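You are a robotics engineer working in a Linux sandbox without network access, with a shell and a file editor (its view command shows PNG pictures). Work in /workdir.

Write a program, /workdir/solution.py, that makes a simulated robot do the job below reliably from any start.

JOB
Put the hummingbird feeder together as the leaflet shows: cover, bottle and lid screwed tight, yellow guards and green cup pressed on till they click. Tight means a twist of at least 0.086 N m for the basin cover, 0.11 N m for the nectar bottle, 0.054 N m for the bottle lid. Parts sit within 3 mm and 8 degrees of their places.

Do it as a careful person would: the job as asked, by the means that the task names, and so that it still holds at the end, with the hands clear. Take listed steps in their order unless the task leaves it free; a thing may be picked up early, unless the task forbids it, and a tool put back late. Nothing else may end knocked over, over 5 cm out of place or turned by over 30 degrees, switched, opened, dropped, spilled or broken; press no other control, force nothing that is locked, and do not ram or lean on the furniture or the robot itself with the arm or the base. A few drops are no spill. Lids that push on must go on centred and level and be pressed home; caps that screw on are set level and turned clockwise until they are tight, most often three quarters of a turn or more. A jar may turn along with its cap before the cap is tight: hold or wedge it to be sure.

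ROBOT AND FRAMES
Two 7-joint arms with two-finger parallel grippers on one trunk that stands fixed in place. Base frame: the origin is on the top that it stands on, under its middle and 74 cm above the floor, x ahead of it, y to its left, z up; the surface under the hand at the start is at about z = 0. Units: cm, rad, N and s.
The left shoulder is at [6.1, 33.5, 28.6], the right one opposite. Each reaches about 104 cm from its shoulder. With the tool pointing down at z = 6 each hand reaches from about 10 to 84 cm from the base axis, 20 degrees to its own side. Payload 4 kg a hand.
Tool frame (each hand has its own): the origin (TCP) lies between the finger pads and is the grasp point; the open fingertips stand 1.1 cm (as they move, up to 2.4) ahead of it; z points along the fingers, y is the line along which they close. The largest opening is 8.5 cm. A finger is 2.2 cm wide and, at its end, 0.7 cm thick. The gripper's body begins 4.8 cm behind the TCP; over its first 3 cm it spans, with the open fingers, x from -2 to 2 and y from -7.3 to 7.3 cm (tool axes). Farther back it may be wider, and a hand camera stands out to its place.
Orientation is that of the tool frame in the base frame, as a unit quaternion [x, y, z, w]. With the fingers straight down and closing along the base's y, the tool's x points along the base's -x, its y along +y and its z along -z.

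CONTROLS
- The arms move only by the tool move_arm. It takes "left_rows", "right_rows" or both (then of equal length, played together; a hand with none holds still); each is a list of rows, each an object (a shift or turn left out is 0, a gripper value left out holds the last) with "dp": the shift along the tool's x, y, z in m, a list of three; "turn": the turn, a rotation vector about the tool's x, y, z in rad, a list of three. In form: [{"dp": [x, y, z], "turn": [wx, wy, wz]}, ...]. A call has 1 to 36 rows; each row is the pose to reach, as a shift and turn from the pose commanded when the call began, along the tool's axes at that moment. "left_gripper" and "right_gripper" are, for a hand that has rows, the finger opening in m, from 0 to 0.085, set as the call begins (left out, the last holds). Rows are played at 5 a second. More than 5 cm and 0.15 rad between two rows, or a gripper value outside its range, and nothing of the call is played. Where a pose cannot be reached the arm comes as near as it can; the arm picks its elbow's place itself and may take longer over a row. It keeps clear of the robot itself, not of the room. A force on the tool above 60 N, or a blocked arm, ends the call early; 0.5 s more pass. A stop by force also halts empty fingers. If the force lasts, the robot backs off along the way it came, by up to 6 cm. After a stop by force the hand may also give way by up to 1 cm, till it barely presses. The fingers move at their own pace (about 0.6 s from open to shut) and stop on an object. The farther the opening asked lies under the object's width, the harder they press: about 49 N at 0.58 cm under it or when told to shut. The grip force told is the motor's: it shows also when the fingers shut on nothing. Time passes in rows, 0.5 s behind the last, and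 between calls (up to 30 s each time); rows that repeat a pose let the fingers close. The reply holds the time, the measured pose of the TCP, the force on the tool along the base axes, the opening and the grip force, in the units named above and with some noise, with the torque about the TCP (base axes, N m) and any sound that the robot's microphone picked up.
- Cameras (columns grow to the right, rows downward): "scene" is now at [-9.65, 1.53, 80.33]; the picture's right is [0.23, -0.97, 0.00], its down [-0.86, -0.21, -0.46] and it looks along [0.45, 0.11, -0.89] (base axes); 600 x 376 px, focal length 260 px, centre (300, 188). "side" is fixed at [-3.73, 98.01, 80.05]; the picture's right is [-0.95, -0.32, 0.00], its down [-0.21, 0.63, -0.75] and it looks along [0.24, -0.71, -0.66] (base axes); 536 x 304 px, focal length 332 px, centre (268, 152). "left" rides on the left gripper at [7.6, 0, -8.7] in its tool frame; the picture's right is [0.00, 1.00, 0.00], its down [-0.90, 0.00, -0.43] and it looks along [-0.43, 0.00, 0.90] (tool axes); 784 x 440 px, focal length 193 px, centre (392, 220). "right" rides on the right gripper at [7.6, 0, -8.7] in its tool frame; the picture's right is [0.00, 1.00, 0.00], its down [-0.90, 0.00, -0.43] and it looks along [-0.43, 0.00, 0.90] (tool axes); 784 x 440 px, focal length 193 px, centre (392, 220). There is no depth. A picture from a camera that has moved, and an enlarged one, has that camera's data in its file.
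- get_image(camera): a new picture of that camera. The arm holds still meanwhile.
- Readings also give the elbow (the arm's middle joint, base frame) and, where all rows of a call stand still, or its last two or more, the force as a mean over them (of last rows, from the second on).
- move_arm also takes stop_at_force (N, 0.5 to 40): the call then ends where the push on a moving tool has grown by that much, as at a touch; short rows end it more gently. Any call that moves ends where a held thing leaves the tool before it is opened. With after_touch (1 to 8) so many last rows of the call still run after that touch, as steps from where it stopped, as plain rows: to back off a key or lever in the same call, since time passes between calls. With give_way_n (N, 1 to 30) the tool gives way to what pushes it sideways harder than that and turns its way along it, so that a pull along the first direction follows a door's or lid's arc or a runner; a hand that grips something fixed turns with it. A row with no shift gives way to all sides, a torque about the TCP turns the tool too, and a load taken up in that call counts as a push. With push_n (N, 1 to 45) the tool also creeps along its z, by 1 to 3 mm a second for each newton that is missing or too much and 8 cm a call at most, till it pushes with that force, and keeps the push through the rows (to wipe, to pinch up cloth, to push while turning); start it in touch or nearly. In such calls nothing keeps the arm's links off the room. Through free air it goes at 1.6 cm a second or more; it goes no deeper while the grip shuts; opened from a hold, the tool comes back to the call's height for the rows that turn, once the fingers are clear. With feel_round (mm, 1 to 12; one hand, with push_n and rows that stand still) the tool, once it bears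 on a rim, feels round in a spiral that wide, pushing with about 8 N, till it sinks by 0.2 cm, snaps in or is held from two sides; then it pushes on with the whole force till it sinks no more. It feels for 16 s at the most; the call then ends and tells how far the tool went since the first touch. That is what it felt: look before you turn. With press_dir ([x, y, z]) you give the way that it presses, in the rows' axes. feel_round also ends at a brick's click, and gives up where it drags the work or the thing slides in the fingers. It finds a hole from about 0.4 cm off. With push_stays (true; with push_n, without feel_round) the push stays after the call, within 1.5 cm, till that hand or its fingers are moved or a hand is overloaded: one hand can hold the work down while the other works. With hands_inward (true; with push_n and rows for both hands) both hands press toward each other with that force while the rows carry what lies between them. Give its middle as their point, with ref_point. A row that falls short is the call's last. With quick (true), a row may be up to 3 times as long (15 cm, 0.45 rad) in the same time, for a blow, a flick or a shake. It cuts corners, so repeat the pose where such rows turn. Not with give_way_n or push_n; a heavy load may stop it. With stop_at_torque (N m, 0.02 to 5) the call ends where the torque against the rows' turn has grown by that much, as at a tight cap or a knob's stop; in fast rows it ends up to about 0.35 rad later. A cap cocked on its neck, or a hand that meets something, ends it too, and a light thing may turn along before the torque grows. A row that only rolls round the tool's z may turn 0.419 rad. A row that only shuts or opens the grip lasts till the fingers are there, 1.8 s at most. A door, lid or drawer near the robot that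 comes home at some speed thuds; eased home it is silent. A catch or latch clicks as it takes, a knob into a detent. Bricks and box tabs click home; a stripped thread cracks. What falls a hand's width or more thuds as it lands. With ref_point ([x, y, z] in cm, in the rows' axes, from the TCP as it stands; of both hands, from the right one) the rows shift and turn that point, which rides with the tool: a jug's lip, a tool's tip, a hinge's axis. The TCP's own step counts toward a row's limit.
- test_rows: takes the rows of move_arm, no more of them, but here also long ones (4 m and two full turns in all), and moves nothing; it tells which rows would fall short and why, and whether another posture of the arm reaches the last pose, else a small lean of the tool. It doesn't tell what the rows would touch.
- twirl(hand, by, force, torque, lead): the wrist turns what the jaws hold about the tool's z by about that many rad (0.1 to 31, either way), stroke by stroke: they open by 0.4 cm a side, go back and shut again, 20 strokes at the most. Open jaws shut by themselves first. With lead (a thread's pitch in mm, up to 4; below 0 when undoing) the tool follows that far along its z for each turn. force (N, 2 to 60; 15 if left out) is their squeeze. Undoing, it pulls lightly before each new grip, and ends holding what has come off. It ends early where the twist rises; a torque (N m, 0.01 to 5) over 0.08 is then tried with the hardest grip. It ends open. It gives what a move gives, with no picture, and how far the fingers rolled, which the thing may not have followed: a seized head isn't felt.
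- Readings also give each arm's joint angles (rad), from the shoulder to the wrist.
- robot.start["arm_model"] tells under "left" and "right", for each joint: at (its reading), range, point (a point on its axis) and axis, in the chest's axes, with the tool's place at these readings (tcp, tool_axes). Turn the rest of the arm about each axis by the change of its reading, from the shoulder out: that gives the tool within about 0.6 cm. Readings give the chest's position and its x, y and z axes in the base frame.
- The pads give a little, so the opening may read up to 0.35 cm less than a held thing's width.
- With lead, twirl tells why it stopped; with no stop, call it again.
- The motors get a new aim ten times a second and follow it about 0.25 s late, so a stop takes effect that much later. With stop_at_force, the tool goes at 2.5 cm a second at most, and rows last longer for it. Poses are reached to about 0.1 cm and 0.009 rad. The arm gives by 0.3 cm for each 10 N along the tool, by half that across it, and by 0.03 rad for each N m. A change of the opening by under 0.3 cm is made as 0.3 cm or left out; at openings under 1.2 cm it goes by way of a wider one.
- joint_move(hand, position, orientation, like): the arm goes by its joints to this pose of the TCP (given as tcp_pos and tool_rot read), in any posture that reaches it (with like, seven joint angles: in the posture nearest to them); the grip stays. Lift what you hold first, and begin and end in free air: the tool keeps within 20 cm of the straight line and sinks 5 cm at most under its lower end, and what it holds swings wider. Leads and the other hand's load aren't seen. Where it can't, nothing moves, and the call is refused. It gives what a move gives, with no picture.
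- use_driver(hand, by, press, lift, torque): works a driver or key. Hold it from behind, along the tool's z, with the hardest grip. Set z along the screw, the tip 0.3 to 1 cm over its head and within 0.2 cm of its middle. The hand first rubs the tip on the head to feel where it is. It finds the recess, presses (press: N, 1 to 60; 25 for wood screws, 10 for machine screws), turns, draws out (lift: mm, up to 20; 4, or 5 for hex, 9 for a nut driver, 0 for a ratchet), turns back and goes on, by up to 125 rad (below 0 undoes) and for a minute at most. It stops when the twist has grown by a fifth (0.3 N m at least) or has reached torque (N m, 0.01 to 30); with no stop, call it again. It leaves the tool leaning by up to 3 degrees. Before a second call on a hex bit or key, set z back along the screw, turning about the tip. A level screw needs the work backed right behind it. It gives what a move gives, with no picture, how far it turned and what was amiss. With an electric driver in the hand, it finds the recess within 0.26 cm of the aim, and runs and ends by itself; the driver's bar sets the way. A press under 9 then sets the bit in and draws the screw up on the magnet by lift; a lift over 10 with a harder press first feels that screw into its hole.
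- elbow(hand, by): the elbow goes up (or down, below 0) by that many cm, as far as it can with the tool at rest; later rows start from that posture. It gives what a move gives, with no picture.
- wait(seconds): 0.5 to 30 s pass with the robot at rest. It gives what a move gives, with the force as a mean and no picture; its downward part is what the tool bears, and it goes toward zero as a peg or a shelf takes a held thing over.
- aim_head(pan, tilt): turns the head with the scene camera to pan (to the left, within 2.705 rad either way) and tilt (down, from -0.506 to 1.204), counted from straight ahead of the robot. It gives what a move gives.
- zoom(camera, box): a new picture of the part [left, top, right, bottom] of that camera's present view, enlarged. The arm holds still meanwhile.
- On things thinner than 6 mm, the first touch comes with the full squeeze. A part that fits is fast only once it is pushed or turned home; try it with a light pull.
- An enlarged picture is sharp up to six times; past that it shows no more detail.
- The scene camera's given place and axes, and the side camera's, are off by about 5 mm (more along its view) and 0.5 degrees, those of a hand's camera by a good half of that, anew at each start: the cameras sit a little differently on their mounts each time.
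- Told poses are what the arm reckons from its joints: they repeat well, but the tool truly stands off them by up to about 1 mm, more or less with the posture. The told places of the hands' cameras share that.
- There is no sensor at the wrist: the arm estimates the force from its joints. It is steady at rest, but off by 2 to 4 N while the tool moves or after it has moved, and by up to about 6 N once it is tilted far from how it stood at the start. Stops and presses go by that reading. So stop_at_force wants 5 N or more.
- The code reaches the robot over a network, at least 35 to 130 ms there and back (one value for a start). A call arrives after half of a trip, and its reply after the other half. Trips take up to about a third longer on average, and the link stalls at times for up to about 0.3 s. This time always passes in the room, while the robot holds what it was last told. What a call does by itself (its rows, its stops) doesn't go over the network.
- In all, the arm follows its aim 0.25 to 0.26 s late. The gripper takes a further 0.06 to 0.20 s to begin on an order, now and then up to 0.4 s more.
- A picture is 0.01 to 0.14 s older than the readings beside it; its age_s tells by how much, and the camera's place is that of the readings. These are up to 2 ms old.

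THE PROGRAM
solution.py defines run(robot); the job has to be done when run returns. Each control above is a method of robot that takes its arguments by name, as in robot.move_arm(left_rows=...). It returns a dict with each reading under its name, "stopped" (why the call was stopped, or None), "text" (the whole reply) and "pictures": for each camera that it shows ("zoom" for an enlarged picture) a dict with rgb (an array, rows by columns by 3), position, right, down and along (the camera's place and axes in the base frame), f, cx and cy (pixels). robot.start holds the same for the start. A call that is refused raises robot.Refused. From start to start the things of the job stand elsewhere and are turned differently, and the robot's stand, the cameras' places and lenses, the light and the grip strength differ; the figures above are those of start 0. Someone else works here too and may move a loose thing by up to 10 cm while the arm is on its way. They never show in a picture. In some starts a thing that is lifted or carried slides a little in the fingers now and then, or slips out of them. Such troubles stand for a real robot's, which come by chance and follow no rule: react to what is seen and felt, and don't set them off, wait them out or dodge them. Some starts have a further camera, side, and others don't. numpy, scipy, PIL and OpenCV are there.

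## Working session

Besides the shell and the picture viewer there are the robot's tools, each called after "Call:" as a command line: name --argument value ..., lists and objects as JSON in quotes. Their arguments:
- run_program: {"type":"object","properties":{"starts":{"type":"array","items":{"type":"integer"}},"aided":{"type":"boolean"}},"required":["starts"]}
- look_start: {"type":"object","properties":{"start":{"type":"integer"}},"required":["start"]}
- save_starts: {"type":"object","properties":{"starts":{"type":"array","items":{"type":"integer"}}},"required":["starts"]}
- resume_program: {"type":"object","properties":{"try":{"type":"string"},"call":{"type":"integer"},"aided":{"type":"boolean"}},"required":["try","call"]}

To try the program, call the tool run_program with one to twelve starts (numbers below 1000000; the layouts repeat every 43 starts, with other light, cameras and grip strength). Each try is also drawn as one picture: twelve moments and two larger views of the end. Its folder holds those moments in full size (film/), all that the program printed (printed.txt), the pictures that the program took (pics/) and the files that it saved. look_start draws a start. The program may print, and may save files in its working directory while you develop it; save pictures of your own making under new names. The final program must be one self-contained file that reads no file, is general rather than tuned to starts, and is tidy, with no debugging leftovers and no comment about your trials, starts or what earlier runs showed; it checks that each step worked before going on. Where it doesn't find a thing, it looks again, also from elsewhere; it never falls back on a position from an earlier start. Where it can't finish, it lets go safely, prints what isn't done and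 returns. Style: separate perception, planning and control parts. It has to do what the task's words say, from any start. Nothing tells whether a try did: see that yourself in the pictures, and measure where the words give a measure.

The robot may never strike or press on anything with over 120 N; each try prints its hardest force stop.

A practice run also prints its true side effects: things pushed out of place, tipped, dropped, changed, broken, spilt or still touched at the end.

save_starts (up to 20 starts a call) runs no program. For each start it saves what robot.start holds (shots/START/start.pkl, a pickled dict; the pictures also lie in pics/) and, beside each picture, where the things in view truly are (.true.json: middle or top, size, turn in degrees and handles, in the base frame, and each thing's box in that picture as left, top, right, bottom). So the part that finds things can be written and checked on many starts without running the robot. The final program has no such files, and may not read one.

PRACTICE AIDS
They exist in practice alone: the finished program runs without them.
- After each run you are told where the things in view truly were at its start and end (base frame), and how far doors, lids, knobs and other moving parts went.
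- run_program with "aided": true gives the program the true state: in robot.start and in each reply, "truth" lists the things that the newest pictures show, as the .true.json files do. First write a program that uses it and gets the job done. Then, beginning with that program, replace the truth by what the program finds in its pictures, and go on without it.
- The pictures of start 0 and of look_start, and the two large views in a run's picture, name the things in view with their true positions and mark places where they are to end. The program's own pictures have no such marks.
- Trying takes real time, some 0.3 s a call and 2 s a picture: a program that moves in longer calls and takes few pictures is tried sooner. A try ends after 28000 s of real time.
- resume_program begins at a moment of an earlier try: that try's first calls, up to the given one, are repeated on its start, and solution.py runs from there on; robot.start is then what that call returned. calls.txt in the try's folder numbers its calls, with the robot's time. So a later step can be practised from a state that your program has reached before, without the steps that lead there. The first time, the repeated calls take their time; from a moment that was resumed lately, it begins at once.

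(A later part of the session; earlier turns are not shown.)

```bash
cd /workdir && cat src/40_kin.py; sed -n 1,330p src/45_planner.py
```

```text
# ======================================================================================
# Planning: arm kinematics
# ======================================================================================

LINK_RADIUS = 5.0


def spin(axis, angles):
    """Rotation matrices about one axis for a vector of angles."""
    k = np.cross(np.eye(3), axis)
    return np.eye(3) + np.sin(angles)[:, None, None] * k + (1 - np.cos(angles))[:, None, None] * (k @ k)


class Kinematics:
    """Forward and inverse kinematics of one arm, for many postures at once."""

    def __init__(self, model, chest):
        self.limits = np.array(model["range"])
        self.axes, self.points = np.zeros((7, 3)), np.zeros((7, 3))
        undo = chest
        for i, reading in enumerate(model["at"]):
            self.axes[i] = unit(undo[:3, :3] @ model["axis"][i])
            self.points[i] = apply(undo, np.array([model["point"][i]]))[0]
            undo = shift(*self.points[i]) @ turn(*(-reading * self.axes[i])) @ shift(*-self.points[i]) @ undo
        tool = shift(*model["tcp"])
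        tool[:3, :3] = Rotation.from_matrix(np.transpose(model["tool_axes"])).as_matrix()
        self.tool = undo @ tool
        self.signs = np.sign(self.axes.sum(axis=1))
        self.shoulder = np.append(self.points[0, :2], self.points[1, 2])
        self.upper, self.fore, self.hand = np.diff([*self.points[[1, 3, 5], 2], self.tool[2, 3]])

    def forward(self, q):
        """Tool poses, and the points and axes of the joints, for postures q (n x 7)."""
        q = np.atleast_2d(q)
        rot, move = np.tile(np.eye(3), (len(q), 1, 1)), np.zeros((len(q), 3))
        points, axes = [], []
        for i in range(7):
            points.append(rot @ self.points[i] + move)
            axes.append(rot @ self.axes[i])
            rot = rot @ spin(self.axes[i], q[:, i])
            move = points[-1] - rot @ self.points[i]
        carried = np.tile(np.eye(4), (len(q), 1, 1))
        carried[:, :3, :3], carried[:, :3, 3] = rot, move
        return carried @ self.tool, np.stack(points, 1), np.stack(axes, 1)

    def seed(self, poses, swivel):
        """Closed-form postures of an arm without link offsets; swivel is the third joint."""
        y, z = np.eye(3)[1:]
        wrist = poses[:, :3, 3] - self.hand * poses[:, :3, 2] - self.shoulder
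        cosine = (norm(wrist) ** 2 - self.upper ** 2 - self.fore ** 2) / (2 * self.upper * self.fore)
        q4 = np.arccos(np.clip(cosine, -0.95, 0.985))
        q3 = np.broadcast_to(swivel, q4.shape)
        out = self.fore * np.sin(q4)
        side = np.clip(out * np.sin(q3) / np.maximum(norm(wrist[:, :2]), 1e-6), -1, 1)
        q1 = azimuth(wrist) - np.arcsin(side)
        q2 = (np.arctan2(norm(wrist[:, :2]) * np.sqrt(1 - side ** 2), wrist[:, 2])
              - np.arctan2(out * np.cos(q3), self.upper + self.fore * np.cos(q4)))
        forearm = spin(z, q1) @ spin(y, q2) @ spin(z, q3) @ spin(y, q4)
        rest = np.swapaxes(forearm, 1, 2) @ poses[:, :3, :3] @ self.tool[:3, :3].T
        q5 = azimuth(rest[:, :, 2])
        bend = np.where(np.abs(q5) > 0.6 * np.pi, -1, 1)
        q5 = np.where(bend < 0, wrap(q5 + np.pi), q5)
        q6 = bend * np.arccos(np.clip(rest[:, 2, 2], -1, 1))
        q7 = azimuth((np.swapaxes(spin(z, q5) @ spin(y, q6), 1, 2) @ rest)[:, :, 0])
        return wrap(np.stack([q1, q2, q3, q4, q5, q6, q7], 1) * self.signs)

    def refine(self, q, poses, rounds=5):
        """Postures near q that reach the poses with the third joint kept, and whether they do."""
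        q = np.array(q, float)
        for left in range(rounds, -1, -1):
            tools, points, axes = self.forward(q)
            slew = rotation_vector(poses[:, :3, :3] @ np.swapaxes(tools[:, :3, :3], 1, 2))
            error = np.hstack([poses[:, :3, 3] - tools[:, :3, 3], 30 * slew])
            if not left:
                return q, norm(error) < 0.15
            jac = np.concatenate([np.cross(axes, tools[:, None, :3, 3] - points), 30 * axes], 2)
            jac[:, 2] = 0
            step = jac @ np.linalg.solve(np.swapaxes(jac, 1, 2) @ jac + 0.3 * np.eye(6), error[..., None])
            q += np.clip(step[..., 0], -0.3, 0.3)

    def capsules(self, q):
        """(End, end, radius) of the arm's base, upper arm, forearm, wrist and hand."""
        tool, joints, _ = self.forward(q)
        palm = tool[0, :3, 3] - 8 * tool[0, :3, 2]
        chain = [self.shoulder * (1, 1, 0), self.shoulder, joints[0, 3], joints[0, 5], palm]
        return [(a, b, LINK_RADIUS) for a, b in zip(chain, chain[1:])] + [(palm, palm, 10.0)]

    def roll_room(self, q, way):
        """How far the last joint can roll the tool about its z, forward (1) or back (-1)."""
        way = way * self.signs[6] * np.sign(self.tool[2, 2])
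        return self.limits[6, 1] - 0.2 - way * np.asarray(q)[..., 6]

    def slack(self, q):
        """How far the postures are from the nearest joint limit."""
        return np.minimum(q - self.limits[:, 0], self.limits[:, 1] - q).min(axis=-1)


# ======================================================================================
# Planning: grasps, places and routes
# ======================================================================================

# The trunk as capsules: foot, plate, pole and head.
TRUNK = [((0, 0, 0), (0, 0, 2), 5.0), ((-9, 0, 9.5), (4.5, 0, 9.5), 3.6), ((0, 0, 11), (-15, 0, 70), 1.8),
         ((-14, 0, 78), (-14, 0, 81), 8.0)]
# Joint angles, signs aside, with which an arm stands folded above its base, and its turn inward.
PARK = np.array([0.0, 0.05, 0.0, 0.4, 0.0, 1.95, 0.0])
PARK_TURN = {"left": 0.0, "right": 0.75}
SWIVELS = (0.0, -0.6, 0.6)
JOINT_SWEEPS = np.array([1.0, 1.0, 0.6, 0.8, 0.3, 0.3, 0.15])
LOOK_GAP = 1.5
PUSH_OPENING, PUSH_LENGTH = 4.0, 7.0
LEANS = np.radians([0, 15, -15, 30, -30, 45, -45, 55, -55, 65, -65])


@dataclass
class Move:
    """A way to take a thing. The grasp is the tool's pose in the thing's frame; goal is the
    pose in which to set it down, or None if it can go straight onto the feeder."""
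    hand: str
    grasp: np.ndarray
    cost: float
    goal: np.ndarray = None


@dataclass
class Fitting:
    """How a part goes onto the feeder; heights are those of its underside.

    rim: where it first meets the feeder. landing: how low it gets once it has found its way.
    aside: how far it is held back and to one side, so that the camera sees past it.
    feel: how widely it may feel round for its way, in mm. thread: the turn that screws it home.
    press: the opening with which the fingertips press it till it clicks, and the height of that face on it.
    """
    rim: float
    landing: float
    aside: tuple
    feel: float = 0.0
    thread: float = 0.0
    press: tuple = ()

    def lookout(self, tools):
        """The poses from which to look at the seat, for tool poses over it at the table's level."""
        return shift(z=self.rim + LOOK_GAP) @ tools @ shift(-self.aside[0], self.aside[1])


FITTINGS = {
    RING: Fitting(3.45, 1.6, (7, 0)),
    COVER: Fitting(3.45, 2.97, (9, 0), feel=3, thread=2 * np.pi),
    FLOWER: Fitting(5.4, 3.8, (2.2, 0), feel=4),
    GUARD: Fitting(5.4, 4.7, (1.5, 0), feel=2, press=(0.0, 1.4)),
    SEAL: Fitting(5.5, 3.8, (4, 0)),
    BOTTLE: Fitting(5.5, 5.0, (12, 0), feel=2, thread=4 * np.pi),
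    LID: Fitting(16.7, 16.1, (6, 0), thread=2 * np.pi),
    MOAT: Fitting(18.2, 17.3, (4, 8), press=(3.9, 3.6)),
}


def over_seat(seat, grasp, yaw):
    """The upright tool pose that has the held thing's origin at the seat."""
    tool = pointing_down(seat, yaw)
    return tool @ shift(*-inverse(grasp)[:3, 3])


def opening_for(kind):
    """The opening with which the fingers pass over a part."""
    return 4.9 if kind is SEAL else kind.grip[2] + float(np.clip(0.3 * kind.grip[2], 0.85, 1.4))


def grasp_pose(point, floor, width, yaw, lean):
    """The tool pose whose pads hold the point and stay above the floor."""
    height, sine, cosine = point[2] - floor, abs(np.sin(lean)), np.cos(lean)
    aside = min(PAD_HALF_WIDTH, (height + 0.4 * sine) / (sine + cosine)) if lean else PAD_HALF_WIDTH
    depth = min((height - (aside - 0.2) * sine) / cosine, 1.9)
    pose = pointing_down(point, yaw, lean)
    return pose @ shift(x=-np.sign(lean) * (PAD_HALF_WIDTH - aside), z=depth - tip_reach(width))


def margins(thing):
    """By how much the fingertips may stay higher than usual, to pass over what a stray part lies against."""
    return np.arange(0, min(thing.kind.height / 2, 0.7), 0.3) if thing.astray else np.zeros(1)


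def end_grasps(thing, scene):
    """The fingers pass over the end that is up."""
    kind, pose = thing.kind, thing.pose
    radius, height, width, floor = kind.grip
    if pose[2, 2] < 0:
        pose, height, floor = pose @ upside_down(kind), kind.height - height, max(kind.height - height - 0.7, 0)
    yaws = np.arange(24) * np.pi / 12
    if kind is FLOWER:
        yaws = yaws[::4]
    elif kind is RING:
        yaws = yaws[np.abs(wrap(yaws, np.pi / 2)) > 0.4]
    elif kind is SEAL and not thing.astray and thing.place[2] > 1 and scene.loose(BLOCK):
        yaws = yaw_of(scene.loose(BLOCK)[0].pose) - yaw_of(pose) + np.array([-0.5, 0.5]) * np.pi
    floors = max(floor, 0.05 - pose[2, 3]) + margins(thing)
    return [pose @ grasp_pose(height * UP + radius * heading(yaw + side * np.pi / 2), lowest, width, yaw, lean)
            for yaw in yaws for side in ((-1, 1) if radius else (1,)) for lean in LEANS for lowest in floors]


def side_grasps(thing):
    """The fingers close across the axis, or also along it on a guard, which is as long as it is wide.
    Round a thick part they may be rolled to one side."""
    kind, axis = thing.kind, thing.pose[:3, 2]
    _, height, width, _ = kind.grip
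    tools = []
    for station in {BOTTLE: (9.7, 8.2, 6.3), GUARD: (0.95,)}.get(kind, (min(height, kind.height / 2),)):
        point = thing.place + station * axis
        for roll in (0.0, -0.3, 0.3) if width > 4 else (0.0,):
            floor = max(point[2] - kind.radius, 0) + 0.15 + (opening_for(kind) / 2 + 0.9) * abs(roll)
            rolled = shift(*point) @ turn(*roll * axis) @ shift(*-point)
            tools += [rolled @ grasp_pose(point, floor + higher, width, azimuth(axis) + yaw, lean)
                      for yaw in (0, np.pi) for lean in LEANS for higher in margins(thing)[:2]]
    if kind is GUARD:
        tools += [grasp_pose(thing.middle, thing.middle[2] - 0.6 + higher, width, azimuth(axis) + yaw, lean)
                  for yaw in (-np.pi / 2, np.pi / 2) for lean in LEANS for higher in margins(thing)[:2]]
    return tools


def grasps(thing, scene):
    """All ways to hold a thing, as tool poses."""
    level = abs(thing.pose[2, 2])
    return np.array((end_grasps(thing, scene) if level > 0.5 else []) + (side_grasps(thing) if level < 0.9 else []))


def laid_down(kind, grasp):
    """The attitude in which a held thing lies on its side with the tool as nearly upright as can be."""
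    tilt, height = kind.on_side
    downward = grasp[:3, 2] + 0.01 * grasp[:3, 0]
    return shift(z=height) @ turn(y=tilt) @ turn(z=-azimuth(downward))


def finger_lift(tool, kind):
    """How much higher than this pose the tool has to stay to keep its fingertips off the table."""
    spheres = finger_spheres(kind.grip[2])
    return max(0.05 - (apply(tool, spheres[:, :3])[:, 2] - spheres[:, 3]).min(), 0.0)


def lets_down(tool, kind):
    """Whether a part can be set down on the table with the tool in this pose."""
    return lean_of(tool) < np.radians(76) and abs(tool[2, 1]) < 0.35 and finger_lift(tool, kind) < 0.9


def lean_of(tools):
    return np.arccos(np.clip(-tools[..., 2, 2], -1, 1))


def backed_off(tools, rise):
    """Tool poses raised along the way by which they are approached."""
    way = UP - tools[..., :3, 2]
    raised = tools.copy()
    raised[..., :3, 3] += rise * way / way[..., 2:]
    return raised


def hover_height(thing):
    """How far above its grasp the hand waits for a last look at a thing."""
    return 6.0 if thing.upright else 7.0


def grow_route(start, goal, aims, advance):
    """Grows trees of postures from both ends toward the aims until they meet. Returns the corners of that way, or None."""
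    trees = [[start]], [[goal]]
    for number, aim in enumerate(aims):
        for tree in trees[::1 if number % 2 else -1]:
            branch = tree[np.argmin(norm((np.array([way[-1] for way in tree]) - aim) * JOINT_SWEEPS))]
            aim = advance(branch[-1], aim)
            tree.append(branch + [aim])
        if trees[0][-1][-1] is trees[1][-1][-1]:
            corners, ahead = [start], trees[0][-1][1:] + trees[1][-1][-2::-1]
            while ahead:
                skipped = max(i for i, via in enumerate(ahead) if not i or advance(corners[-1], via) is via)
                corners, ahead = corners + [ahead[skipped]], ahead[skipped + 1:]
            return corners[1:]
    return None


class Planner:
    """Chooses among poses by reach and by room. It reads the arms' postures but moves nothing."""

    def __init__(self, scene, arms):
        self.scene, self.arms, self.misses = scene, arms, []
        self.parked = {hand: arms[hand].kinematics.capsules(self.park_posture(hand)) for hand in HANDS}

    def park_posture(self, hand):
        return self.arms[hand].kinematics.signs * (PARK + np.eye(7)[0] * PARK_TURN[hand])

    def gaps(self, hand, q, opening, load=None, target=None):
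        """For each posture, the least room around the arm.

        load: points of what the hand holds, in the tool frame.
        target: the thing that it takes or sets down, so that fingers and load may be on the table.
        """
        kinematics = self.arms[hand].kinematics
        tools, joints, _ = kinematics.forward(q)
        front = finger_spheres(opening)
        if load is not None:
            front = np.vstack([front, np.pad(load, ((0, 0), (0, 1)))])
        local = np.vstack([front, hand_spheres(opening)])
        along = np.linspace(0, 1, 6)[:, None]
        links = [joints[:, None, a] * (1 - along) + joints[:, None, b] * along for a, b in ((1, 3), (3, 5))]
        centres = np.concatenate([apply(tools, local[:, :3]), links[0][:, 2:], links[1][:, 1:]], axis=1)
        radii = np.append(local[:, 3], np.full(9, LINK_RADIUS))
        is_front = np.arange(len(radii)) < len(front)

        room = np.minimum(self.scene.leaflet_distance(centres) - 1.5, self.scene.wall_distance(centres))
        for a, b, radius in TRUNK + self.parked[HANDS[hand == "left"]]:
            room = np.minimum(room, segment_distance(centres, np.array(a), np.array(b)) - radius - 0.8)
        base = segment_distance(centres[:, :len(local)], kinematics.shoulder * (1, 1, 0), kinematics.shoulder + 8 * UP)
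        room[:, :len(local)] = np.minimum(room[:, :len(local)], base - LINK_RADIUS - 0.8)
        on_table = is_front & (centres[..., 2] - radii > -0.15) & (target is not None)
        room = np.minimum(room, np.where(on_table, np.inf, centres[..., 2]))
        for thing in self.scene.obstacles() + self.scene.pegs():
            near = norm(centres - thing.middle) - radii < thing.kind.radius + thing.kind.height / 2 + 4
            near &= ~(is_front & (thing is target or target is not None and {thing.kind, target.kind} == {SEAL, BLOCK}))
            room[near] = np.minimum(room[near], thing.distance(centres[near]))
        return (room - radii).min(axis=1)

    def assess(self, hand, stages, opening, load=None, target=None, least=0.15):
        """Postures and costs for candidates that each pass through several tool poses.

        stages: stacks of poses, one for each stage; the postures are those of the first.
        """
        kinematics = self.arms[hand].kinematics
        postures, costs = np.zeros((len(stages[0]), 7)), np.full(len(stages[0]), np.inf)
        for swivel in SWIVELS:
            wrist = stages[0][:, :3, 3] - kinematics.hand * stages[0][:, :3, 2] - kinematics.shoulder
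            chosen = np.flatnonzero((costs > 3 * abs(swivel)) & (np.abs(norm(wrist) - 48) < 27))
            if not len(chosen):
                continue
            q, first, cost = kinematics.seed(stages[0][chosen], swivel), None, np.zeros(len(chosen))
            for poses in stages:
                q, reached = kinematics.refine(q, poses[chosen])
                room, slack = self.gaps(hand, q, opening, load, target), kinematics.slack(q)
                strain = 0.8 * np.maximum(2.5 - room, 0) + 5 * np.maximum(0.3 - slack, 0)
                strain += 4 * np.maximum(0.35 - np.abs(q[:, 5]), 0)
                for bump in self.arms[hand].bumps:
                    strain += 30 * np.maximum(0.4 - np.abs(q - bump)[:, :4].max(axis=1), 0)
                cost = np.maximum(cost, np.where(reached & (slack > 0.07) & (room > least), strain, np.inf))
                first = q if first is None else first
            better = cost + 3 * abs(swivel) < costs[chosen]
            postures[chosen[better]], costs[chosen[better]] = first[better], cost[better] + 3 * abs(swivel)
        return postures, costs

    def effort(self, hand, postures):
        """A small cost for how far the joints have to go."""
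        return 0.35 * np.abs(postures - self.arms[hand].joints).max(axis=-1)

    def cheapest(self, stages, opening, extra=0.0):
        """The hand and the number of the candidate that passes through the stages best, or None."""
        costs = []
        for hand in HANDS:
            postures, strain = self.assess(hand, stages, opening)
            costs.append(strain + self.effort(hand, postures) + extra)
        side, number = np.unravel_index(np.argmin(costs), np.shape(costs))
        return (HANDS[side], number) if np.isfinite(np.min(costs)) else None

    def takes(self, thing, hands, upright_tool=False):
        """The feasible ways to take a thing, best first."""
        tools = grasps(thing, self.scene)
        if upright_tool:
            tools = tools[lean_of(inverse(thing.pose) @ tools) < 0.01]
        if not len(tools):
            return []
        moves, extra = [], 1.5 * lean_of(tools) + 8 * np.abs(tools[:, 2, 1])
        for miss in inverse(np.reshape(self.misses, (-1, 1, 4, 4))) @ tools:
            extra += 2 * ((norm(miss[:, :3, 3]) < 1.2) & (np.abs(miss[:, 1, 1]) > 0.96))
        for hand in hands:
            stages = [backed_off(tools, share * hover_height(thing)) for share in (1, 0.4, 0)]
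            postures, costs = self.assess(hand, stages, opening_for(thing.kind), None, thing, -0.1 if thing.astray else 0.15)
            costs += self.effort(hand, postures) + extra
            moves += [Move(hand, inverse(thing.pose) @ tools[i], costs[i]) for i in np.flatnonzero(np.isfinite(costs))]
        return sorted(moves, key=lambda move: move.cost)

    def floor_room(self, spots, ignored):
        """The distance from spots on the table to the nearest thing, and to the nearest fixture."""
        things = [t.floor_distance(spots) for t in self.scene.obstacles() if t not in ignored]
        fixtures = [norm((spots - s)[:, :2]) - LINK_RADIUS for s in self.scene.shoulders]
        fixtures += [norm(spots) - 7.5, self.scene.leaflet_distance(spots)]
        return np.min(things + [np.full(len(spots), 99.0)], axis=0), np.min(fixtures, axis=0)

    def spots(self, inset):
        spots = level_grid(np.arange(-100, 100, 2.0), 0).reshape(-1, 3)
        return spots[self.scene.outside(spots) < -inset]

    def reach(self, hand, spots):
        return norm((spots - self.arms[hand].kinematics.shoulder)[..., :2])

    def sites(self, basin):
        """Places at which to build the feeder, the basin's own first, and their costs."""
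        spots = np.vstack([basin.place * (1, 1, 0), self.spots(14)])
        moved = np.arange(len(spots)) > 0
        room, fixed_room = self.floor_room(spots, [basin] + self.scene.loose(RING))
        works = {hand: np.abs(self.reach(hand, spots) - 46.5) < 16.5 for hand in HANDS}
        cost = 1.5 * moved + 0.8 * np.maximum(12 - room, 0) + 0.4 * np.maximum(15 - fixed_room, 0)
        cost += 0.01 * norm(spots - basin.place)
        for thing in self.scene.things:
            if thing.kind not in (BASIN, BLOCK, BOTTLE, MOAT):
                handy = np.any([works[hand] & (abs(self.reach(hand, thing.place) - 48) < 22 + thing.kind.grip[0])
                                for hand in HANDS], axis=0)
                cost += (3.0 if thing.kind is SEAL else 1.0) * ~handy
        fits = (room > 9.3) & (fixed_room > 11.5) & (works["left"] | works["right"]) & (spots[:, 0] > 5)
        fits &= ~moved | (self.floor_room(spots, [basin])[0] > 8)
        return spots, np.where(fits, cost, np.inf)

    @property
    def site_hands(self):
        """The hands that can work on the feeder."""
        if not self.scene.mounted:
            return HANDS
        off = {hand: abs(self.reach(hand, self.scene.site) - 46.5) for hand in HANDS}
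        return [hand for hand in HANDS if off[hand] <= max(18, min(off.values()))]

    def clear_basin(self, basin):
        """A move that brings the basin to a better site, or None."""
        spots, costs = self.sites(basin)
        takes, better = self.takes(basin, HANDS, upright_tool=True), costs < costs[0]
        moves = [move for hand in HANDS for take in [take for take in takes if take.hand == hand][:2]
                 for move in self.set_downs(basin, take, np.eye(4), spots[better], 2 * costs[better])[:1]]
        return min(moves, key=lambda move: move.cost, default=None)

    def set_downs(self, thing, move, attitude, spots=None, spot_costs=0.0, most=300):
        """Moves that set a thing down in an attitude, turned any way, at handy spots; best first."""
        kind, kinematics = thing.kind, self.arms[move.hand].kinematics
        lying, lift = tilt_of(attitude) > 0.3, finger_lift(attitude @ move.grasp, kind)
        if not lets_down(attitude @ move.grasp, kind):
            return []
```

```bash
cd /workdir && sed -n 331,503p src/45_planner.py; cat src/50_control.py
```

```text
        if spots is None:
            extent = np.hypot(kind.radius, kind.height / 2) if lying else kind.radius
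            spots = self.spots(extent + 6)
            room = np.minimum(*self.floor_room(spots, [thing])) - extent
            if lying:
                handy = np.min([np.abs(self.reach(hand, spots) - 48) for hand in HANDS], axis=0) - 8
            else:
                handy = np.min([np.abs(self.reach(hand, spots) - 47) for hand in self.site_hands], axis=0) - 17
            spot_costs = 0.6 * np.maximum(6 - room, 0) + np.maximum(handy, 0) + 0.02 * norm(spots - thing.middle)
            spot_costs += 0.2 * np.maximum(10 - spots[:, 0], 0)
            spots, spot_costs = spots[room > 1.2], spot_costs[room > 1.2]
        centred = shift(*-(attitude[:3, 2] * kind.height / 2 + attitude[:3, 3]) * (1, 1, 0)) @ attitude
        goals = np.array([turn(z=yaw) @ centred for yaw in np.arange(12) * np.pi / 6])[None].repeat(len(spots), 0)
        goals[..., :3, 3] += spots[:, None]
        costs = (np.zeros((12, len(spots))) + spot_costs).T.ravel()
        goals = goals.reshape(-1, 4, 4)
        tools = shift(z=lift) @ goals @ move.grasp
        wrist = tools[:, :3, 3] - kinematics.hand * tools[:, :3, 2]
        usable = (self.reach(move.hand, wrist) > 24) & (norm(wrist - kinematics.shoulder) < 70)
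        usable = np.flatnonzero(usable & (self.scene.wall_distance(wrist) > LINK_RADIUS))
        chosen = usable[np.argsort(costs[usable], kind="stable")[:2 * most]]
        chosen = chosen[::max(1, len(chosen) // most)]
        if not len(chosen):
            return []
        stages = [backed_off(tools[chosen], rise) for rise in (5, 0)]
        _, strain = self.assess(move.hand, stages, opening_for(kind), target=thing)
        total = move.cost + strain + costs[chosen] + 1.5 * lean_of(tools[chosen]) + 3 * lift
        return [Move(move.hand, move.grasp, total[i], goals[chosen[i]])
                for i in np.argsort(total) if np.isfinite(total[i])]

    def shifts(self, thing, stand_up):
        """Moves that set a thing down in various other places, standing or on its side; best first."""
        def attitude(move):
            return np.eye(4) if stand_up else laid_down(thing.kind, move.grasp)

        def awkwardness(move):
            tool = attitude(move) @ move.grasp
            if not lets_down(tool, thing.kind):
                return np.inf
            return 2.5 * lean_of(tool) + 3 * finger_lift(tool, thing.kind) - 0.4 * stand_up * move.grasp[2, 3]

        takes = sorted(self.takes(thing, HANDS), key=lambda move: move.cost + awkwardness(move))
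        moves, distinct = [], []
        for hand in HANDS:
            for move in [move for move in takes if move.hand == hand][:3]:
                moves += self.set_downs(thing, move, attitude(move))[:60]
        for move in sorted(moves, key=lambda move: move.cost + 0.8 * awkwardness(move)):
            if all(norm(move.goal[:3, 3] - other.goal[:3, 3]) + 8 * norm(move.goal[:3, 2] - other.goal[:3, 2]) > 7
                   for other in distinct):
                distinct.append(move)
        return distinct

    def next_move(self, thing, depth=3):
        """The first move of the shortest chain that ends with the thing upright under an upright
        tool of a hand that works at the site, or None."""
        for steps in range(depth):
            move = self.chain(thing, steps)
            if move:
                return move
        return None

    def chain(self, thing, steps):
        if not steps:
            return next(iter(self.takes(thing, self.site_hands, upright_tool=True)), None)
        now = thing.pose
        for move in self.shifts(thing, stand_up=thing.upright or steps == 1)[:8]:
            thing.pose = move.goal
            leads_on = self.chain(thing, steps - 1)
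            thing.pose = now
            if leads_on:
                return move
        return None

    def feeder_push(self, thing):
        """A hand and its tool's pose at the perch ring, from which a push along x takes the feeder
        away from a thing that lies too close to it; or None."""
        site = self.scene.site
        yaws = azimuth(site - thing.middle) + np.linspace(-1.1, 1.1, 9)
        ways = np.array([heading(yaw) for yaw in yaws])
        starts = np.array([pointing_down(site - (RING.radius + 2) * way + (1.85 + tip_reach(PUSH_OPENING)) * UP, yaw)
                           for way, yaw in zip(ways, yaws)])
        goals = site + PUSH_LENGTH * ways
        room, fixed_room = self.floor_room(goals, self.scene.mounted + [thing])
        crowding = np.maximum(12 - room, 0) + 2 * np.maximum(12 - fixed_room, 0) - 0.7 * thing.floor_distance(goals)
        crowding += 2 * np.maximum(self.scene.outside(goals) + 12, 0)
        crowding += np.maximum(np.min([np.abs(self.reach(hand, goals) - 46.5) for hand in HANDS], axis=0) - 16, 0)
        choice = self.cheapest([shift(z=5) @ starts, starts], PUSH_OPENING, crowding)
        return choice and (choice[0], starts[choice[1]])

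    def levelling(self, seal):
        """For a seal that hangs aslant on the neck: a hand, the pose in which it takes the seal by its sides,
        and that in which it has laid it level with the low side drawn against the neck; or None."""
        tilt, high = tilt_of(seal.pose), -unit(seal.pose[:3, 2] * (1, 1, 0))
        level = self.scene.site + 0.2 * high + (FITTINGS[SEAL].rim - 0.2) * UP
        motion = shift(*level) @ turn(*tilt * np.cross(UP, high)) @ shift(*-seal.middle)
        tools = np.array([pointing_down(seal.middle, azimuth(side * high), side * tilt / 2) for side in (1, -1)])
        tools = tools @ shift(z=0.5 - tip_reach(2 * SEAL.radius))
        stages = [shift(z=rise) @ poses for rise, poses in ((4, tools), (2, tools), (2, motion @ tools))]
        choice = self.cheapest(stages, opening_for(SEAL))
        return choice and (choice[0], tools[choice[1]], motion @ tools[choice[1]])

    def posture_for(self, hand, pose, opening, load=None):
        """The best posture for a tool pose, or None."""
        postures, costs = self.assess(hand, [pose[None]], opening, load, least=-0.3)
        return postures[0] if np.isfinite(costs[0]) else None

    def viewpoint(self, place):
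        """The hand and the tool's pose from which a camera best looks down on a place, or None."""
        poses = np.array([pointing_down(place + rise * UP, yaw) @ shift(x=-6) for rise in (10, 18, 28)
                          for yaw in np.arange(12) * np.pi / 6])
        choice = self.cheapest([poses], FULL_OPENING, 0.1 * poses[:, 2, 3])
        return choice and (choice[0], poses[choice[1]])

    def viewpoint_pair(self, place, least_rise):
        """A hand and two poses of its tool from which the camera looks down on a place from either side, or None."""
        rises, yaws = np.repeat(least_rise + np.array([0, 5, 12]), 12), np.tile(np.arange(12) * np.pi / 6, 3)
        pairs = [np.array([pointing_down(place + rise * UP, yaw) @ shift(-5, side * 0.4 * (rise + 9))
                           for rise, yaw in zip(rises, yaws)]) for side in (-1, 1)]
        choice = self.cheapest(pairs, FULL_OPENING, 0.2 * rises)
        return choice and (choice[0], [poses[choice[1]] for poses in pairs])

    def delivery(self, hand, thing, grasp, seats, fitting, opening):
        """The tool's pose with the thing over one of the seats, at the table's level, or None."""
        kind, kinematics = thing.kind, self.arms[hand].kinematics
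        middle = self.scene.site
        tools, extra = [], []
        for seat in seats:
            yaws = np.arange(24) * np.pi / 12
            if kind.count > 1:
                yaws = azimuth(middle - seat) + np.array([0, -0.3, 0.3, np.pi, np.pi - 0.3, np.pi + 0.3])
            elif kind is SEAL:
                yaws = azimuth(self.scene.ports()[0] - middle) + (np.arange(4) + 0.5) * np.pi / 2
            tools += [over_seat(seat, grasp, yaw) for yaw in yaws]
            extra += [0.6 * (1 - heading(yaw) @ unit((middle - seat) * (1, 1, 0))) * (kind.count > 1) for yaw in yaws]
        tools = np.array(tools)
        stages = [fitting.lookout(tools), shift(z=fitting.rim + LOOK_GAP) @ tools]
        postures, costs = self.assess(hand, stages, opening, apply(inverse(grasp), kind.surface))
        seated, reached = kinematics.refine(postures, shift(z=kind.seat) @ tools)
        costs += np.where(reached & (kinematics.slack(seated) > 0.07), 0, np.inf) + extra + self.effort(hand, postures)
        if fitting.thread:
            costs += 1.5 * np.maximum(3.8 - kinematics.roll_room(seated, 1), 0)
            costs += 1.5 * np.maximum(0.8 - kinematics.roll_room(seated, -1), 0)
        return tools[np.argmin(costs)] if np.isfinite(costs.min()) else None

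    def route(self, hand, goal, opening, load=None):
        """Postures by which an arm gets from where it is to the goal posture, or None."""
        kinematics, start = self.arms[hand].kinematics, self.arms[hand].joints
        ends = np.array([start, goal])
        room = self.gaps(hand, ends, opening, load)

        def advance(a, b):
            """The last posture with room enough on the straight way from a to b."""
            path = np.linspace(a, b, 3 + int(np.abs(b - a).max() / 0.04))
            needed = np.minimum(2.0, (room - 0.25 + 4 * np.abs(path[:, None] - ends).max(axis=2)).min(axis=1))
            blocked = np.flatnonzero(self.gaps(hand, path, opening, load) < needed)
            return path[max(blocked[0] - 2, 0)] if len(blocked) else b

        tools = kinematics.forward(ends)[0]
        inward = unit((kinematics.shoulder - tools[:, :3, 3]) * (1, 1, 0))
        options = [[]]
        for rise, back in ((3, 0), (7, 0), (13, 0), (22, 0), (7, 10), (15, 10), (25, 15), (35, 10)):
            raised = tools.copy()
            raised[:, :3, 3] += rise * UP + back * inward
            vias, reached = kinematics.refine(ends, raised, rounds=8)
            vias = list(vias[reached & (kinematics.slack(vias) > 0.03)])
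            options += [[via] for via in vias] + [vias] * (len(vias) == 2)
        for vias in options:
            if all(advance(a, b) is b for a, b in zip([start, *vias], [*vias, goal])):
                return [*vias, goal]
        usual = np.array([start, goal, self.park_posture(hand)])
        aims = np.random.uniform(usual.min(axis=0) - 0.6, usual.max(axis=0) + 0.6, (1500, 7))
        aims = aims[(kinematics.slack(aims) > 0.1) & (kinematics.forward(aims)[0][:, 2, 3] > 12)]
        return grow_route(start, goal, aims[:500], advance)
# ======================================================================================
# Control: the link to the robot, the arms and the cameras
# ======================================================================================

class Trouble(Exception):
    """A step did not work out."""


class Refusal(Trouble):
    """The robot would not do what it was asked."""


class Slip(Trouble):
    """What a hand held has left it."""


class Impasse(Trouble):
    """Trying again would do harm."""


class Link:
    """Calls the robot, and keeps its latest readings and a count of the clicks that it heard."""

    def __init__(self, robot):
        self.robot, self.readings = robot, dict(robot.start)
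        self.clicks = 0

    def call(self, control, **arguments):
        try:
            reply = getattr(self.robot, control)(**arguments)
        except self.robot.Refused as refusal:
            raise Refusal(f"{control} was refused: {refusal}") from refusal
        self.readings.update(reply)
        self.clicks += any(line.startswith("heard") and ("snap" in line or "click" in line)
                           for line in reply["text"].splitlines())
        return reply


class Arm:
    """The motions of one arm."""

    def __init__(self, link, hand):
        self.link, self.hand = link, hand
        self.kinematics = Kinematics(link.readings["arm_model"][hand], shift(*link.readings["chest position"]))
        self.bumps, self.carrying = [], False

    def reading(self, name):
        return np.array(self.link.readings[f"{self.hand}_{name}"], float)

    @property
    def pose(self):
        pose = shift(*self.reading("tcp_pos"))
        pose[:3, :3] = Rotation.from_quat(self.reading("tool_rot")).as_matrix()
        return pose

    @property
    def joints(self):
        return self.reading("joint angles")

    @property
    def opening(self):
        return float(self.reading("grip_width"))

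    def step_to(self, pose):
        """The shift and the turn from the tool to a pose, along the tool's axes."""
        way = inverse(self.pose) @ pose
        return np.append(way[:3, 3], rotation_vector(way))

    def rows(self, steps):
        return {f"{self.hand}_rows": [{"dp": (step[:3] / 100).tolist(), "turn": step[3:].tolist()} for step in steps]}

    def aim(self, posture, pose):
        return {"hand": self.hand, "position": pose[:3, 3].tolist(), "like": posture.tolist(),
                "orientation": Rotation.from_matrix(pose[:3, :3]).as_quat().tolist()}

    def move(self, control, **arguments):
        """Makes a move and tells whether it was stopped. An arm that meets the room goes back."""
        posture, pose = self.joints, self.pose
        reply = self.link.call(control, **arguments)
        if "leant on" in reply["text"] or "outside" in (reply["stopped"] or ""):
            self.bumps.append(self.joints)
            if control == "joint_move":
                self.link.call(control, **self.aim(posture, pose))
            else:
                self.link.call(control, **self.rows(np.outer(np.arange(1, 25) / 24, self.step_to(pose))))
            raise Trouble(f"the {self.hand} arm met something")
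        if self.carrying and "left the tool" in (reply["stopped"] or ""):
            self.carrying = False
            raise Slip(f"what the {self.hand} hand held slipped out of it")
        return bool(reply["stopped"])

    def play(self, steps, opening=None, **options):
        """Plays rows of (shift, turn) and tells whether they were stopped."""
        if opening is not None:
            options[f"{self.hand}_gripper"] = float(np.clip(opening, 0, FULL_OPENING)) / 100
        return self.move("move_arm", **self.rows(steps), **options)

    def stay(self, rows, **options):
        return self.play(np.zeros((rows, 6)), **options)

    def glide(self, pose, pace=2.5, **options):
        """Goes straight to a pose, by about pace a row."""
        step = self.step_to(pose)
        rows = min(36, 1 + int(max(norm(step[:3]) / pace, norm(step[3:]) / 0.13)))
        return self.play(np.outer(np.arange(1, rows + 1) / rows, step), **options)

    def feel_to(self, pose, pace=0.4, force=8.0):
        """Goes straight toward a pose until it touches something, and tells how far it fell short.
        The force reading is coarse, so a touch counts only if it repeats."""
        short = np.inf
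        for _ in range(4):
            stopped = self.glide(pose, pace, stop_at_force=force)
            before, short = short, norm(self.step_to(pose)[:3])
            if not stopped or before - short < 0.15:
                break
        return short

    def settle(self, pose, lead):
        """Brings the point at lead ahead of the TCP finely into place. The joints stick a little,
        so each correction comes with a dwindling wobble."""
        self.glide(pose, 1.0)
        for attempt in range(10):
            step = self.step_to(pose)
            if norm((step[:3] + np.cross(step[3:], lead * UP))[:2]) < 0.035 + 0.003 * attempt * np.sqrt(lead):
                return
            wobble = [0.06 * (4 - i) * heading(2.1 * i + attempt) for i in range(5)]
            self.play(step / 2 + np.pad(wobble, ((0, 0), (0, 3))))

    def roll(self, angle, pace, pause=0, **options):
        rows = 1 + int(abs(angle) / pace)
        angles = np.append(np.zeros(pause), np.arange(1, rows + 1) / rows * angle)
        return self.play(np.outer(angles, np.eye(6)[5]), **options)

    def swing(self, posture, pose=None):
        """Goes by the joints to a posture, or to a pose near it; in halves if the robot finds no way."""
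        try:
            self.move("joint_move", **self.aim(posture, self.kinematics.forward(posture)[0][0] if pose is None else pose))
        except Refusal:
            if np.abs(posture - self.joints).max() < 0.4:
                raise
            self.swing((self.joints + posture) / 2)
            self.swing(posture, pose)

    def grip(self, opening):
        if abs(opening - self.opening) > 0.3:
            self.stay(2 + int(abs(opening - self.opening) / 1.5), opening=opening)

    def ease_off(self):
        self.stay(3, push_n=3)


class Eyes:
    """Takes pictures, and makes views of them in which the robot and the leaflet are in the way."""

    def __init__(self, link, arms, scene):
        self.link, self.arms, self.scene = link, arms, scene
        pictures = link.readings["pictures"]
        self.sizes = {camera: np.array(pictures[camera]["rgb"].shape[1::-1])
                      for camera in ("scene", *HANDS, "side") if camera in pictures}
        self.lenses = {hand: View(pictures[hand]).moved(inverse(arms[hand].pose)) for hand in HANDS}
        self.mounts = {}

    def zoom(self, camera, low, high):
        frame = [int(value) for value in (*low, *high)]
        return self.link.call("zoom", camera=camera, box=frame)["pictures"]["zoom"]

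    def zoom_on(self, hand, points):
        """A picture from a hand that frames some points, given in the tool frame."""
        size, pixels = self.sizes[hand], self.lenses[hand].project(points)
        low = np.clip(pixels.min(axis=0), 0, size - 60)
        return self.zoom(hand, low, np.clip(pixels.max(axis=0), low + 60, size))

    def calibrate(self, hand):
        """Learns from its view of the open fingers where on the hand the camera really sits."""
        arm = self.arms[hand]
        if hand in self.mounts:
            return
        opening = arm.opening
        arm.grip(FULL_OPENING)
        view = View(self.zoom_on(hand, np.vstack(pad_linings(FULL_OPENING + 1.5)) * (2, 1, 1)))
        offset = fit_pads(view, arm.pose, arm.opening)
        if offset is not None:
            self.mounts[hand] = apply(inverse(arm.pose), view.place)[0] - offset
        arm.grip(opening)

    def view_of(self, camera, picture):
        view, robot = View(picture), list(TRUNK[:3])
        for hand, arm in self.arms.items():
            robot += arm.kinematics.capsules(arm.joints)[:1 if hand == camera else None]
            if hand == camera:
                view.place = apply(arm.pose, self.mounts.get(hand, self.lenses[hand].place))[0]
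                view.hide(gripper_pieces(arm.opening), arm.pose, 0.003 if hand in self.mounts else 0.03)
        view.hide([capsule_piece(*capsule) for capsule in robot])
        self.scene.hide_leaflet(view)
        return view

    def frame(self, hand, points):
        """A close view of some points."""
        return self.view_of(hand, self.zoom_on(hand, apply(inverse(self.arms[hand].pose), points)))

    def look(self, hand, middle, radius, height=3.0):
        """A close view of an upright cylinder of space."""
        return self.frame(hand, lathe((radius, 0), (radius, height), at=middle, sides=12))

    def glance(self, camera):
        return self.view_of(camera, self.link.call("get_image", camera=camera)["pictures"][camera])

    def panorama(self, camera, whole):
        """The table as far as a camera's whole view shows it, pieced together from four enlarged pictures."""
        points = apply(self.scene.table, level_grid(np.linspace(-1, 1, 41), 0).reshape(-1, 3) * (*TABLE_HALVES, 0))
        pixels = whole.project(points[whole.depth(points) > 1])
        pixels = pixels[whole.shows(pixels)]
        if len(pixels) < 20:
            return whole
        low = np.maximum(pixels.min(axis=0) - 8, 0).astype(int)
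        half = (np.minimum(pixels.max(axis=0) + 8, self.sizes[camera]).astype(int) - low) // 2
        tiles = [self.zoom(camera, low + half * at, low + half * at + half) for at in np.ndindex(2, 2)]
        centres = np.array([(tile["cx"], tile["cy"]) for tile in tiles])
        corners, size = np.int32(np.rint(centres[0] - centres)), self.sizes[camera]
        rgb = np.zeros((*(corners[-1] + size)[::-1], 3), np.float32)
        for tile, (x, y) in zip(tiles, corners):
            middle = whole.centre + (size / 2 - (tile["cx"], tile["cy"])) * whole.focal / tile["f"]
            part = cv2.getRectSubPix(whole.rgb, tuple(np.int32(size * whole.focal / tile["f"])), tuple(middle))
            rgb[y:y + size[1], x:x + size[0]] = tile["rgb"] * part.mean(axis=(0, 1)) / tile["rgb"].mean(axis=(0, 1))
        return self.view_of(camera, {**tiles[0], "rgb": rgb})
```

```bash
cd /workdir && cat src/55_handler.py
```

```text
# ======================================================================================
# Control: finding, taking, carrying and setting down
# ======================================================================================

HEAD_AIMS = ((0.0, 1.1), (0.5, 1.0), (-0.5, 1.0))
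STRAY_RANGE = 22.0


class Handler:
    """Moves things about, one hand at a time; the other arm stays parked."""

    def __init__(self, link):
        self.link = link
        self.arms = {hand: Arm(link, hand) for hand in HANDS}
        self.scene = Scene([arm.kinematics.shoulder for arm in self.arms.values()])
        self.eyes = Eyes(link, self.arms, self.scene)
        self.planner = Planner(self.scene, self.arms)
        self.arm = self.arms[HANDS[0]]
        self.grasp = None
        self.overviews = [self.eyes.view_of(camera, link.readings["pictures"][camera]) for camera in self.eyes.sizes]

    @property
    def load(self):
        return apply(inverse(self.grasp), self.scene.held.kind.surface) if self.scene.held else None

    def follow(self, arm, posture, pose=None):
        route = self.planner.route(arm.hand, posture, arm.opening, self.load)
        if route is None:
            arm.bumps.append(posture)
            raise Trouble(f"the {arm.hand} arm has no clear way")
        for via in route[:-1]:
            arm.swing(via)
        arm.swing(posture, pose)

    def park(self, *hands):
        for hand in hands:
            posture = self.planner.park_posture(hand)
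            if np.abs(self.arms[hand].joints - posture).max() > 0.3:
                self.follow(self.arms[hand], posture)

    def use(self, hand):
        self.park(*[other for other in HANDS if other != hand])
        self.arm = self.arms[hand]

    def adopt(self, plan):
        """Uses the hand that a plan begins with, and returns the rest of the plan."""
        if plan is None:
            raise Trouble("neither arm has room")
        self.use(plan[0])
        return plan[1:]

    def travel(self, pose):
        arm = self.arm
        step = arm.step_to(pose)
        if norm(step[:3]) < 2.5 and norm(step[3:]) < 0.3:
            arm.glide(pose)
        else:
            posture = self.planner.posture_for(arm.hand, pose, arm.opening, self.load)
            if posture is None:
                raise Trouble(f"the {arm.hand} arm has no room at its goal")
            self.follow(arm, posture, pose)
        self.check_hold()
        if norm(arm.step_to(pose)[:3]) > 1:
            raise Trouble(f"the {arm.hand} arm was held up")

    def outlooks(self):
        """Moves the cameras to one place after another, and names those that then see the table anew."""
        self.park(*HANDS)
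        middle = 0.0 if self.scene.table is None else azimuth(self.scene.table[:3, 3] + (10, 0, 0))
        for number, (pan, tilt) in enumerate(HEAD_AIMS):
            self.link.call("aim_head", pan=float(middle + pan), tilt=tilt)
            yield ["scene"] if number else list(self.eyes.sizes)
        for hand in HANDS:
            for bearing in np.radians([-70, -35, 0, 35, 70]):
                place = self.arms[hand].kinematics.shoulder * (1, 1, 0) + 36 * heading(bearing) + 32 * UP
                pose = pointing_down(place, bearing)
                if self.scene.table is not None and self.planner.posture_for(hand, pose, FULL_OPENING) is not None:
                    self.use(hand)
                    self.travel(pose)
                    yield [hand, "scene"]

    def search(self, kind=None):
        """Takes stock of the table, from more and more places until a part of the kind shows or nothing is missing."""
        scene, views = self.scene, []
        for cameras in self.outlooks():
            wholes = [self.eyes.glance(camera) for camera in cameras]
            if self.overviews is not None:
                self.overviews += wholes
                if not scene.find_furniture(self.overviews):
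                    continue
                self.overviews = None
            fresh = [self.eyes.panorama(*pair) for pair in zip(cameras, wholes)]
            scene.survey(fresh, views)
            views = (views + fresh)[-6:]
            if scene.loose(kind) or not scene.missing():
                break
        if scene.table is None:
            raise Trouble("the table and the leaflet don't show")

    def sight(self, thing):
        """Looks at a thing from where the hand is, and around it if it has gone. Tells whether its pose is known."""
        kind, before = thing.kind, thing.middle
        size = kind.radius + kind.height / 2
        if thing.astray:
            return thing.examined and lies_as_thought(self.eyes.look(self.arm.hand, before - UP, size + 2), thing)
        for radius in (size + 6, 25):
            view = self.eyes.look(self.arm.hand, before * (1, 1, 0), radius)
            if thing in self.scene.update(view, before, radius, thing):
                return kind is not GUARD or norm(thing.middle - before) > 2.5 or lies_as_thought(view, thing)
        return False

    def view_pair(self, place, rise, radius):
        """Views of a place from two sides."""
        views = []
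        for pose in self.adopt(self.planner.viewpoint_pair(place, rise))[0]:
            self.travel(pose)
            self.eyes.calibrate(self.arm.hand)
            views.append(self.eyes.look(self.arm.hand, place - 1.5 * UP, radius))
        return views

    def track_down(self, thing):
        """Seeks a thing round its last place, from above and then from close by, however it may lie."""
        scene, kind, middle = self.scene, thing.kind, thing.middle * (1, 1, 0)
        scene.things = [t for t in scene.things if t is not thing]
        size = max(kind.radius, kind.height - kind.blob[0])
        views = self.view_pair(middle, 22, STRAY_RANGE + size)
        for spot in scene.likely_spots(views, kind, middle, STRAY_RANGE)[:3]:
            found = scene.examine(self.view_pair(spot, 8 + size, size + 2.5), kind, spot)
            if found.score > FAIR_SCORE:
                thing.pose, thing.examined = found.pose, True
                scene.things.append(thing)
                return
        scene.refuted.append(thing)
        raise Trouble(f"the {kind.name} is not where it was")

    def confirm(self, thing):
        if not self.sight(thing):
            self.track_down(thing)

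    def visit(self, thing):
        """Takes a close look at a thing."""
        self.travel(*self.adopt(self.planner.viewpoint(thing.middle)))
        self.eyes.calibrate(self.arm.hand)
        self.confirm(thing)

    def take(self, thing, choose):
        """Takes a thing by the move that choose plans, and returns that move."""
        seen = False
        for _ in range(7):
            move = choose()
            if move is None:
                return None
            self.use(move.hand)
            hover = backed_off(thing.pose @ move.grasp, hover_height(thing))
            step = self.arm.step_to(hover)
            if seen and norm(step[:3]) < 2.2 and norm(step[3:]) < 0.3:
                self.close_on(thing, move.grasp)
                return move
            self.arm.grip(opening_for(thing.kind))
            self.travel(hover)
            self.eyes.calibrate(move.hand)
            self.confirm(thing)
            seen = True
        raise Trouble(f"the {thing.kind.name} doesn't stay in place")

    def close_on(self, thing, grasp):
        """Shuts the fingers on a thing and lifts it. If that fails, it takes a new look at how it lies."""
        arm, kind, tool = self.arm, thing.kind, thing.pose @ grasp
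        hover = backed_off(tool, hover_height(thing))
        thing.examined = False
        self.planner.misses.append(tool)
        arm.glide(hover)
        arm.feel_to(backed_off(tool, 1.6), 0.5, 12)
        if arm.feel_to(tool, 0.4, 10) < 0.35:
            self.squeeze(kind)
        if not self.holds(kind):
            arm.grip(opening_for(kind))
            arm.glide(hover)
            self.track_down(thing)
            raise Trouble(f"the fingers missed the {kind.name}")
        across = 0.0 if kind.grip[0] else (inverse(arm.pose) @ thing.pose @ shift(z=kind.grip[1]))[1, 3]
        self.grasp = inverse(thing.pose) @ arm.pose @ shift(y=across)
        self.scene.held, arm.carrying = thing, True
        arm.glide(hover, 1.2)
        self.check_hold()
        self.planner.misses.pop()

    def squeeze(self, kind):
        self.arm.stay(6, opening=kind.grip[2] - kind.squeeze)

    def holds(self, kind):
        """Whether the fingers bear on something as wide as a part of the kind."""
        width = kind.grip[2]
        return max(width - 0.3, 0.1) < self.arm.opening < width + 0.35 and self.arm.reading("grasp_force") > 0.35

    def check_hold(self):
        """Makes sure that the fingers still have their load. The soft seal may be seen there though it isn't felt."""
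        arm, thing = self.arm, self.scene.held
        if not thing:
            return
        thing.pose = arm.pose @ inverse(self.grasp)
        if not (self.holds(thing.kind) or thing.kind is SEAL and self.check_grasp(self.eyes.look(arm.hand, thing.place, 4))):
            arm.carrying = False
            raise Slip(f"the {thing.kind.name} slipped out of the fingers")

    def check_grasp(self, view):
        """Refits the held thing between the fingers; tells whether it shows there and hasn't slid outward.
        A white flower may barely show against the table, and is too thin to slide far."""
        thing, tool = self.scene.held, self.arm.pose
        firm, loose = (fit_held(view, thing.kind, tool, self.grasp, self.arm.opening, slide) for slide in (0.06, 1.0))
        slid = (loose.middle - firm.middle) @ tool[:3, 2] * (loose.score > firm.score - 0.03)
        found = loose if abs(slid) > 0.33 and thing.kind is not FLOWER else firm
        if found.score > FAIR_SCORE:
            thing.pose, self.grasp = found.pose, inverse(found.pose) @ tool
        return thing.kind is FLOWER or found.score > FAIR_SCORE and slid < 0.33

    def let_go(self, rise):
        """Opens the fingers and draws them off the held thing."""
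        thing, self.scene.held, self.arm.carrying = self.scene.held, None, False
        thing.pose = self.arm.pose @ inverse(self.grasp)
        self.arm.grip(4.5 if thing.kind is SEAL else opening_for(thing.kind))
        self.arm.glide(backed_off(self.arm.pose, rise), 1.2)

    def set_down(self, goal):
        """Sets the held thing down on the table in the goal pose."""
        arm, thing = self.arm, self.scene.held
        self.travel(backed_off(goal @ self.grasp, 5))
        view = self.eyes.look(arm.hand, goal[:3, 3], thing.kind.radius + 9, thing.kind.height + 5)
        self.check_grasp(view)
        self.scene.update(view, goal[:3, 3], 14)
        tool = shift(z=-0.2) @ goal @ self.grasp
        arm.glide(shift(z=4) @ tool)
        if arm.feel_to(shift(z=finger_lift(tool, thing.kind)) @ tool) > 1.2:
            arm.glide(shift(z=5) @ tool)
            raise Trouble(f"something is in the way of the {thing.kind.name}")
        self.let_go(hover_height(thing) + 1)
        thing.pose = goal
        self.confirm(thing)

    def empty_hand(self):
        """Sets down what the hand still carries at a free spot, or tracks down what it has lost."""
        thing, move = self.scene.held, Move(self.arm.hand, self.grasp, 0.0)
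        if thing and self.arm.carrying:
            moves = (self.planner.set_downs(thing, move, np.eye(4))
                     or self.planner.set_downs(thing, move, laid_down(thing.kind, self.grasp)))
            if not moves:
                raise Trouble(f"there is no room to put the {thing.kind.name} down")
            self.set_down(moves[0].goal)
        elif thing:
            self.let_go(3)
            self.track_down(thing)

    def lower_load(self):
        """Lowers what the hand holds, right where it is, until it bears on something, and lets go."""
        self.arm.feel_to(shift(z=-self.arm.pose[2, 3]) @ self.arm.pose, 0.5)
        self.let_go(8)

    def fetch(self, thing):
        """Gets a thing upright into a hand that works on the feeder."""
        for _ in range(6):
            move = self.take(thing, lambda: self.planner.next_move(thing))
            if move is None:
                break
            if move.goal is None:
                return
            self.set_down(move.goal)
        self.scene.refute(thing)
        raise Trouble(f"the {thing.kind.name} can't be brought to the feeder")
```

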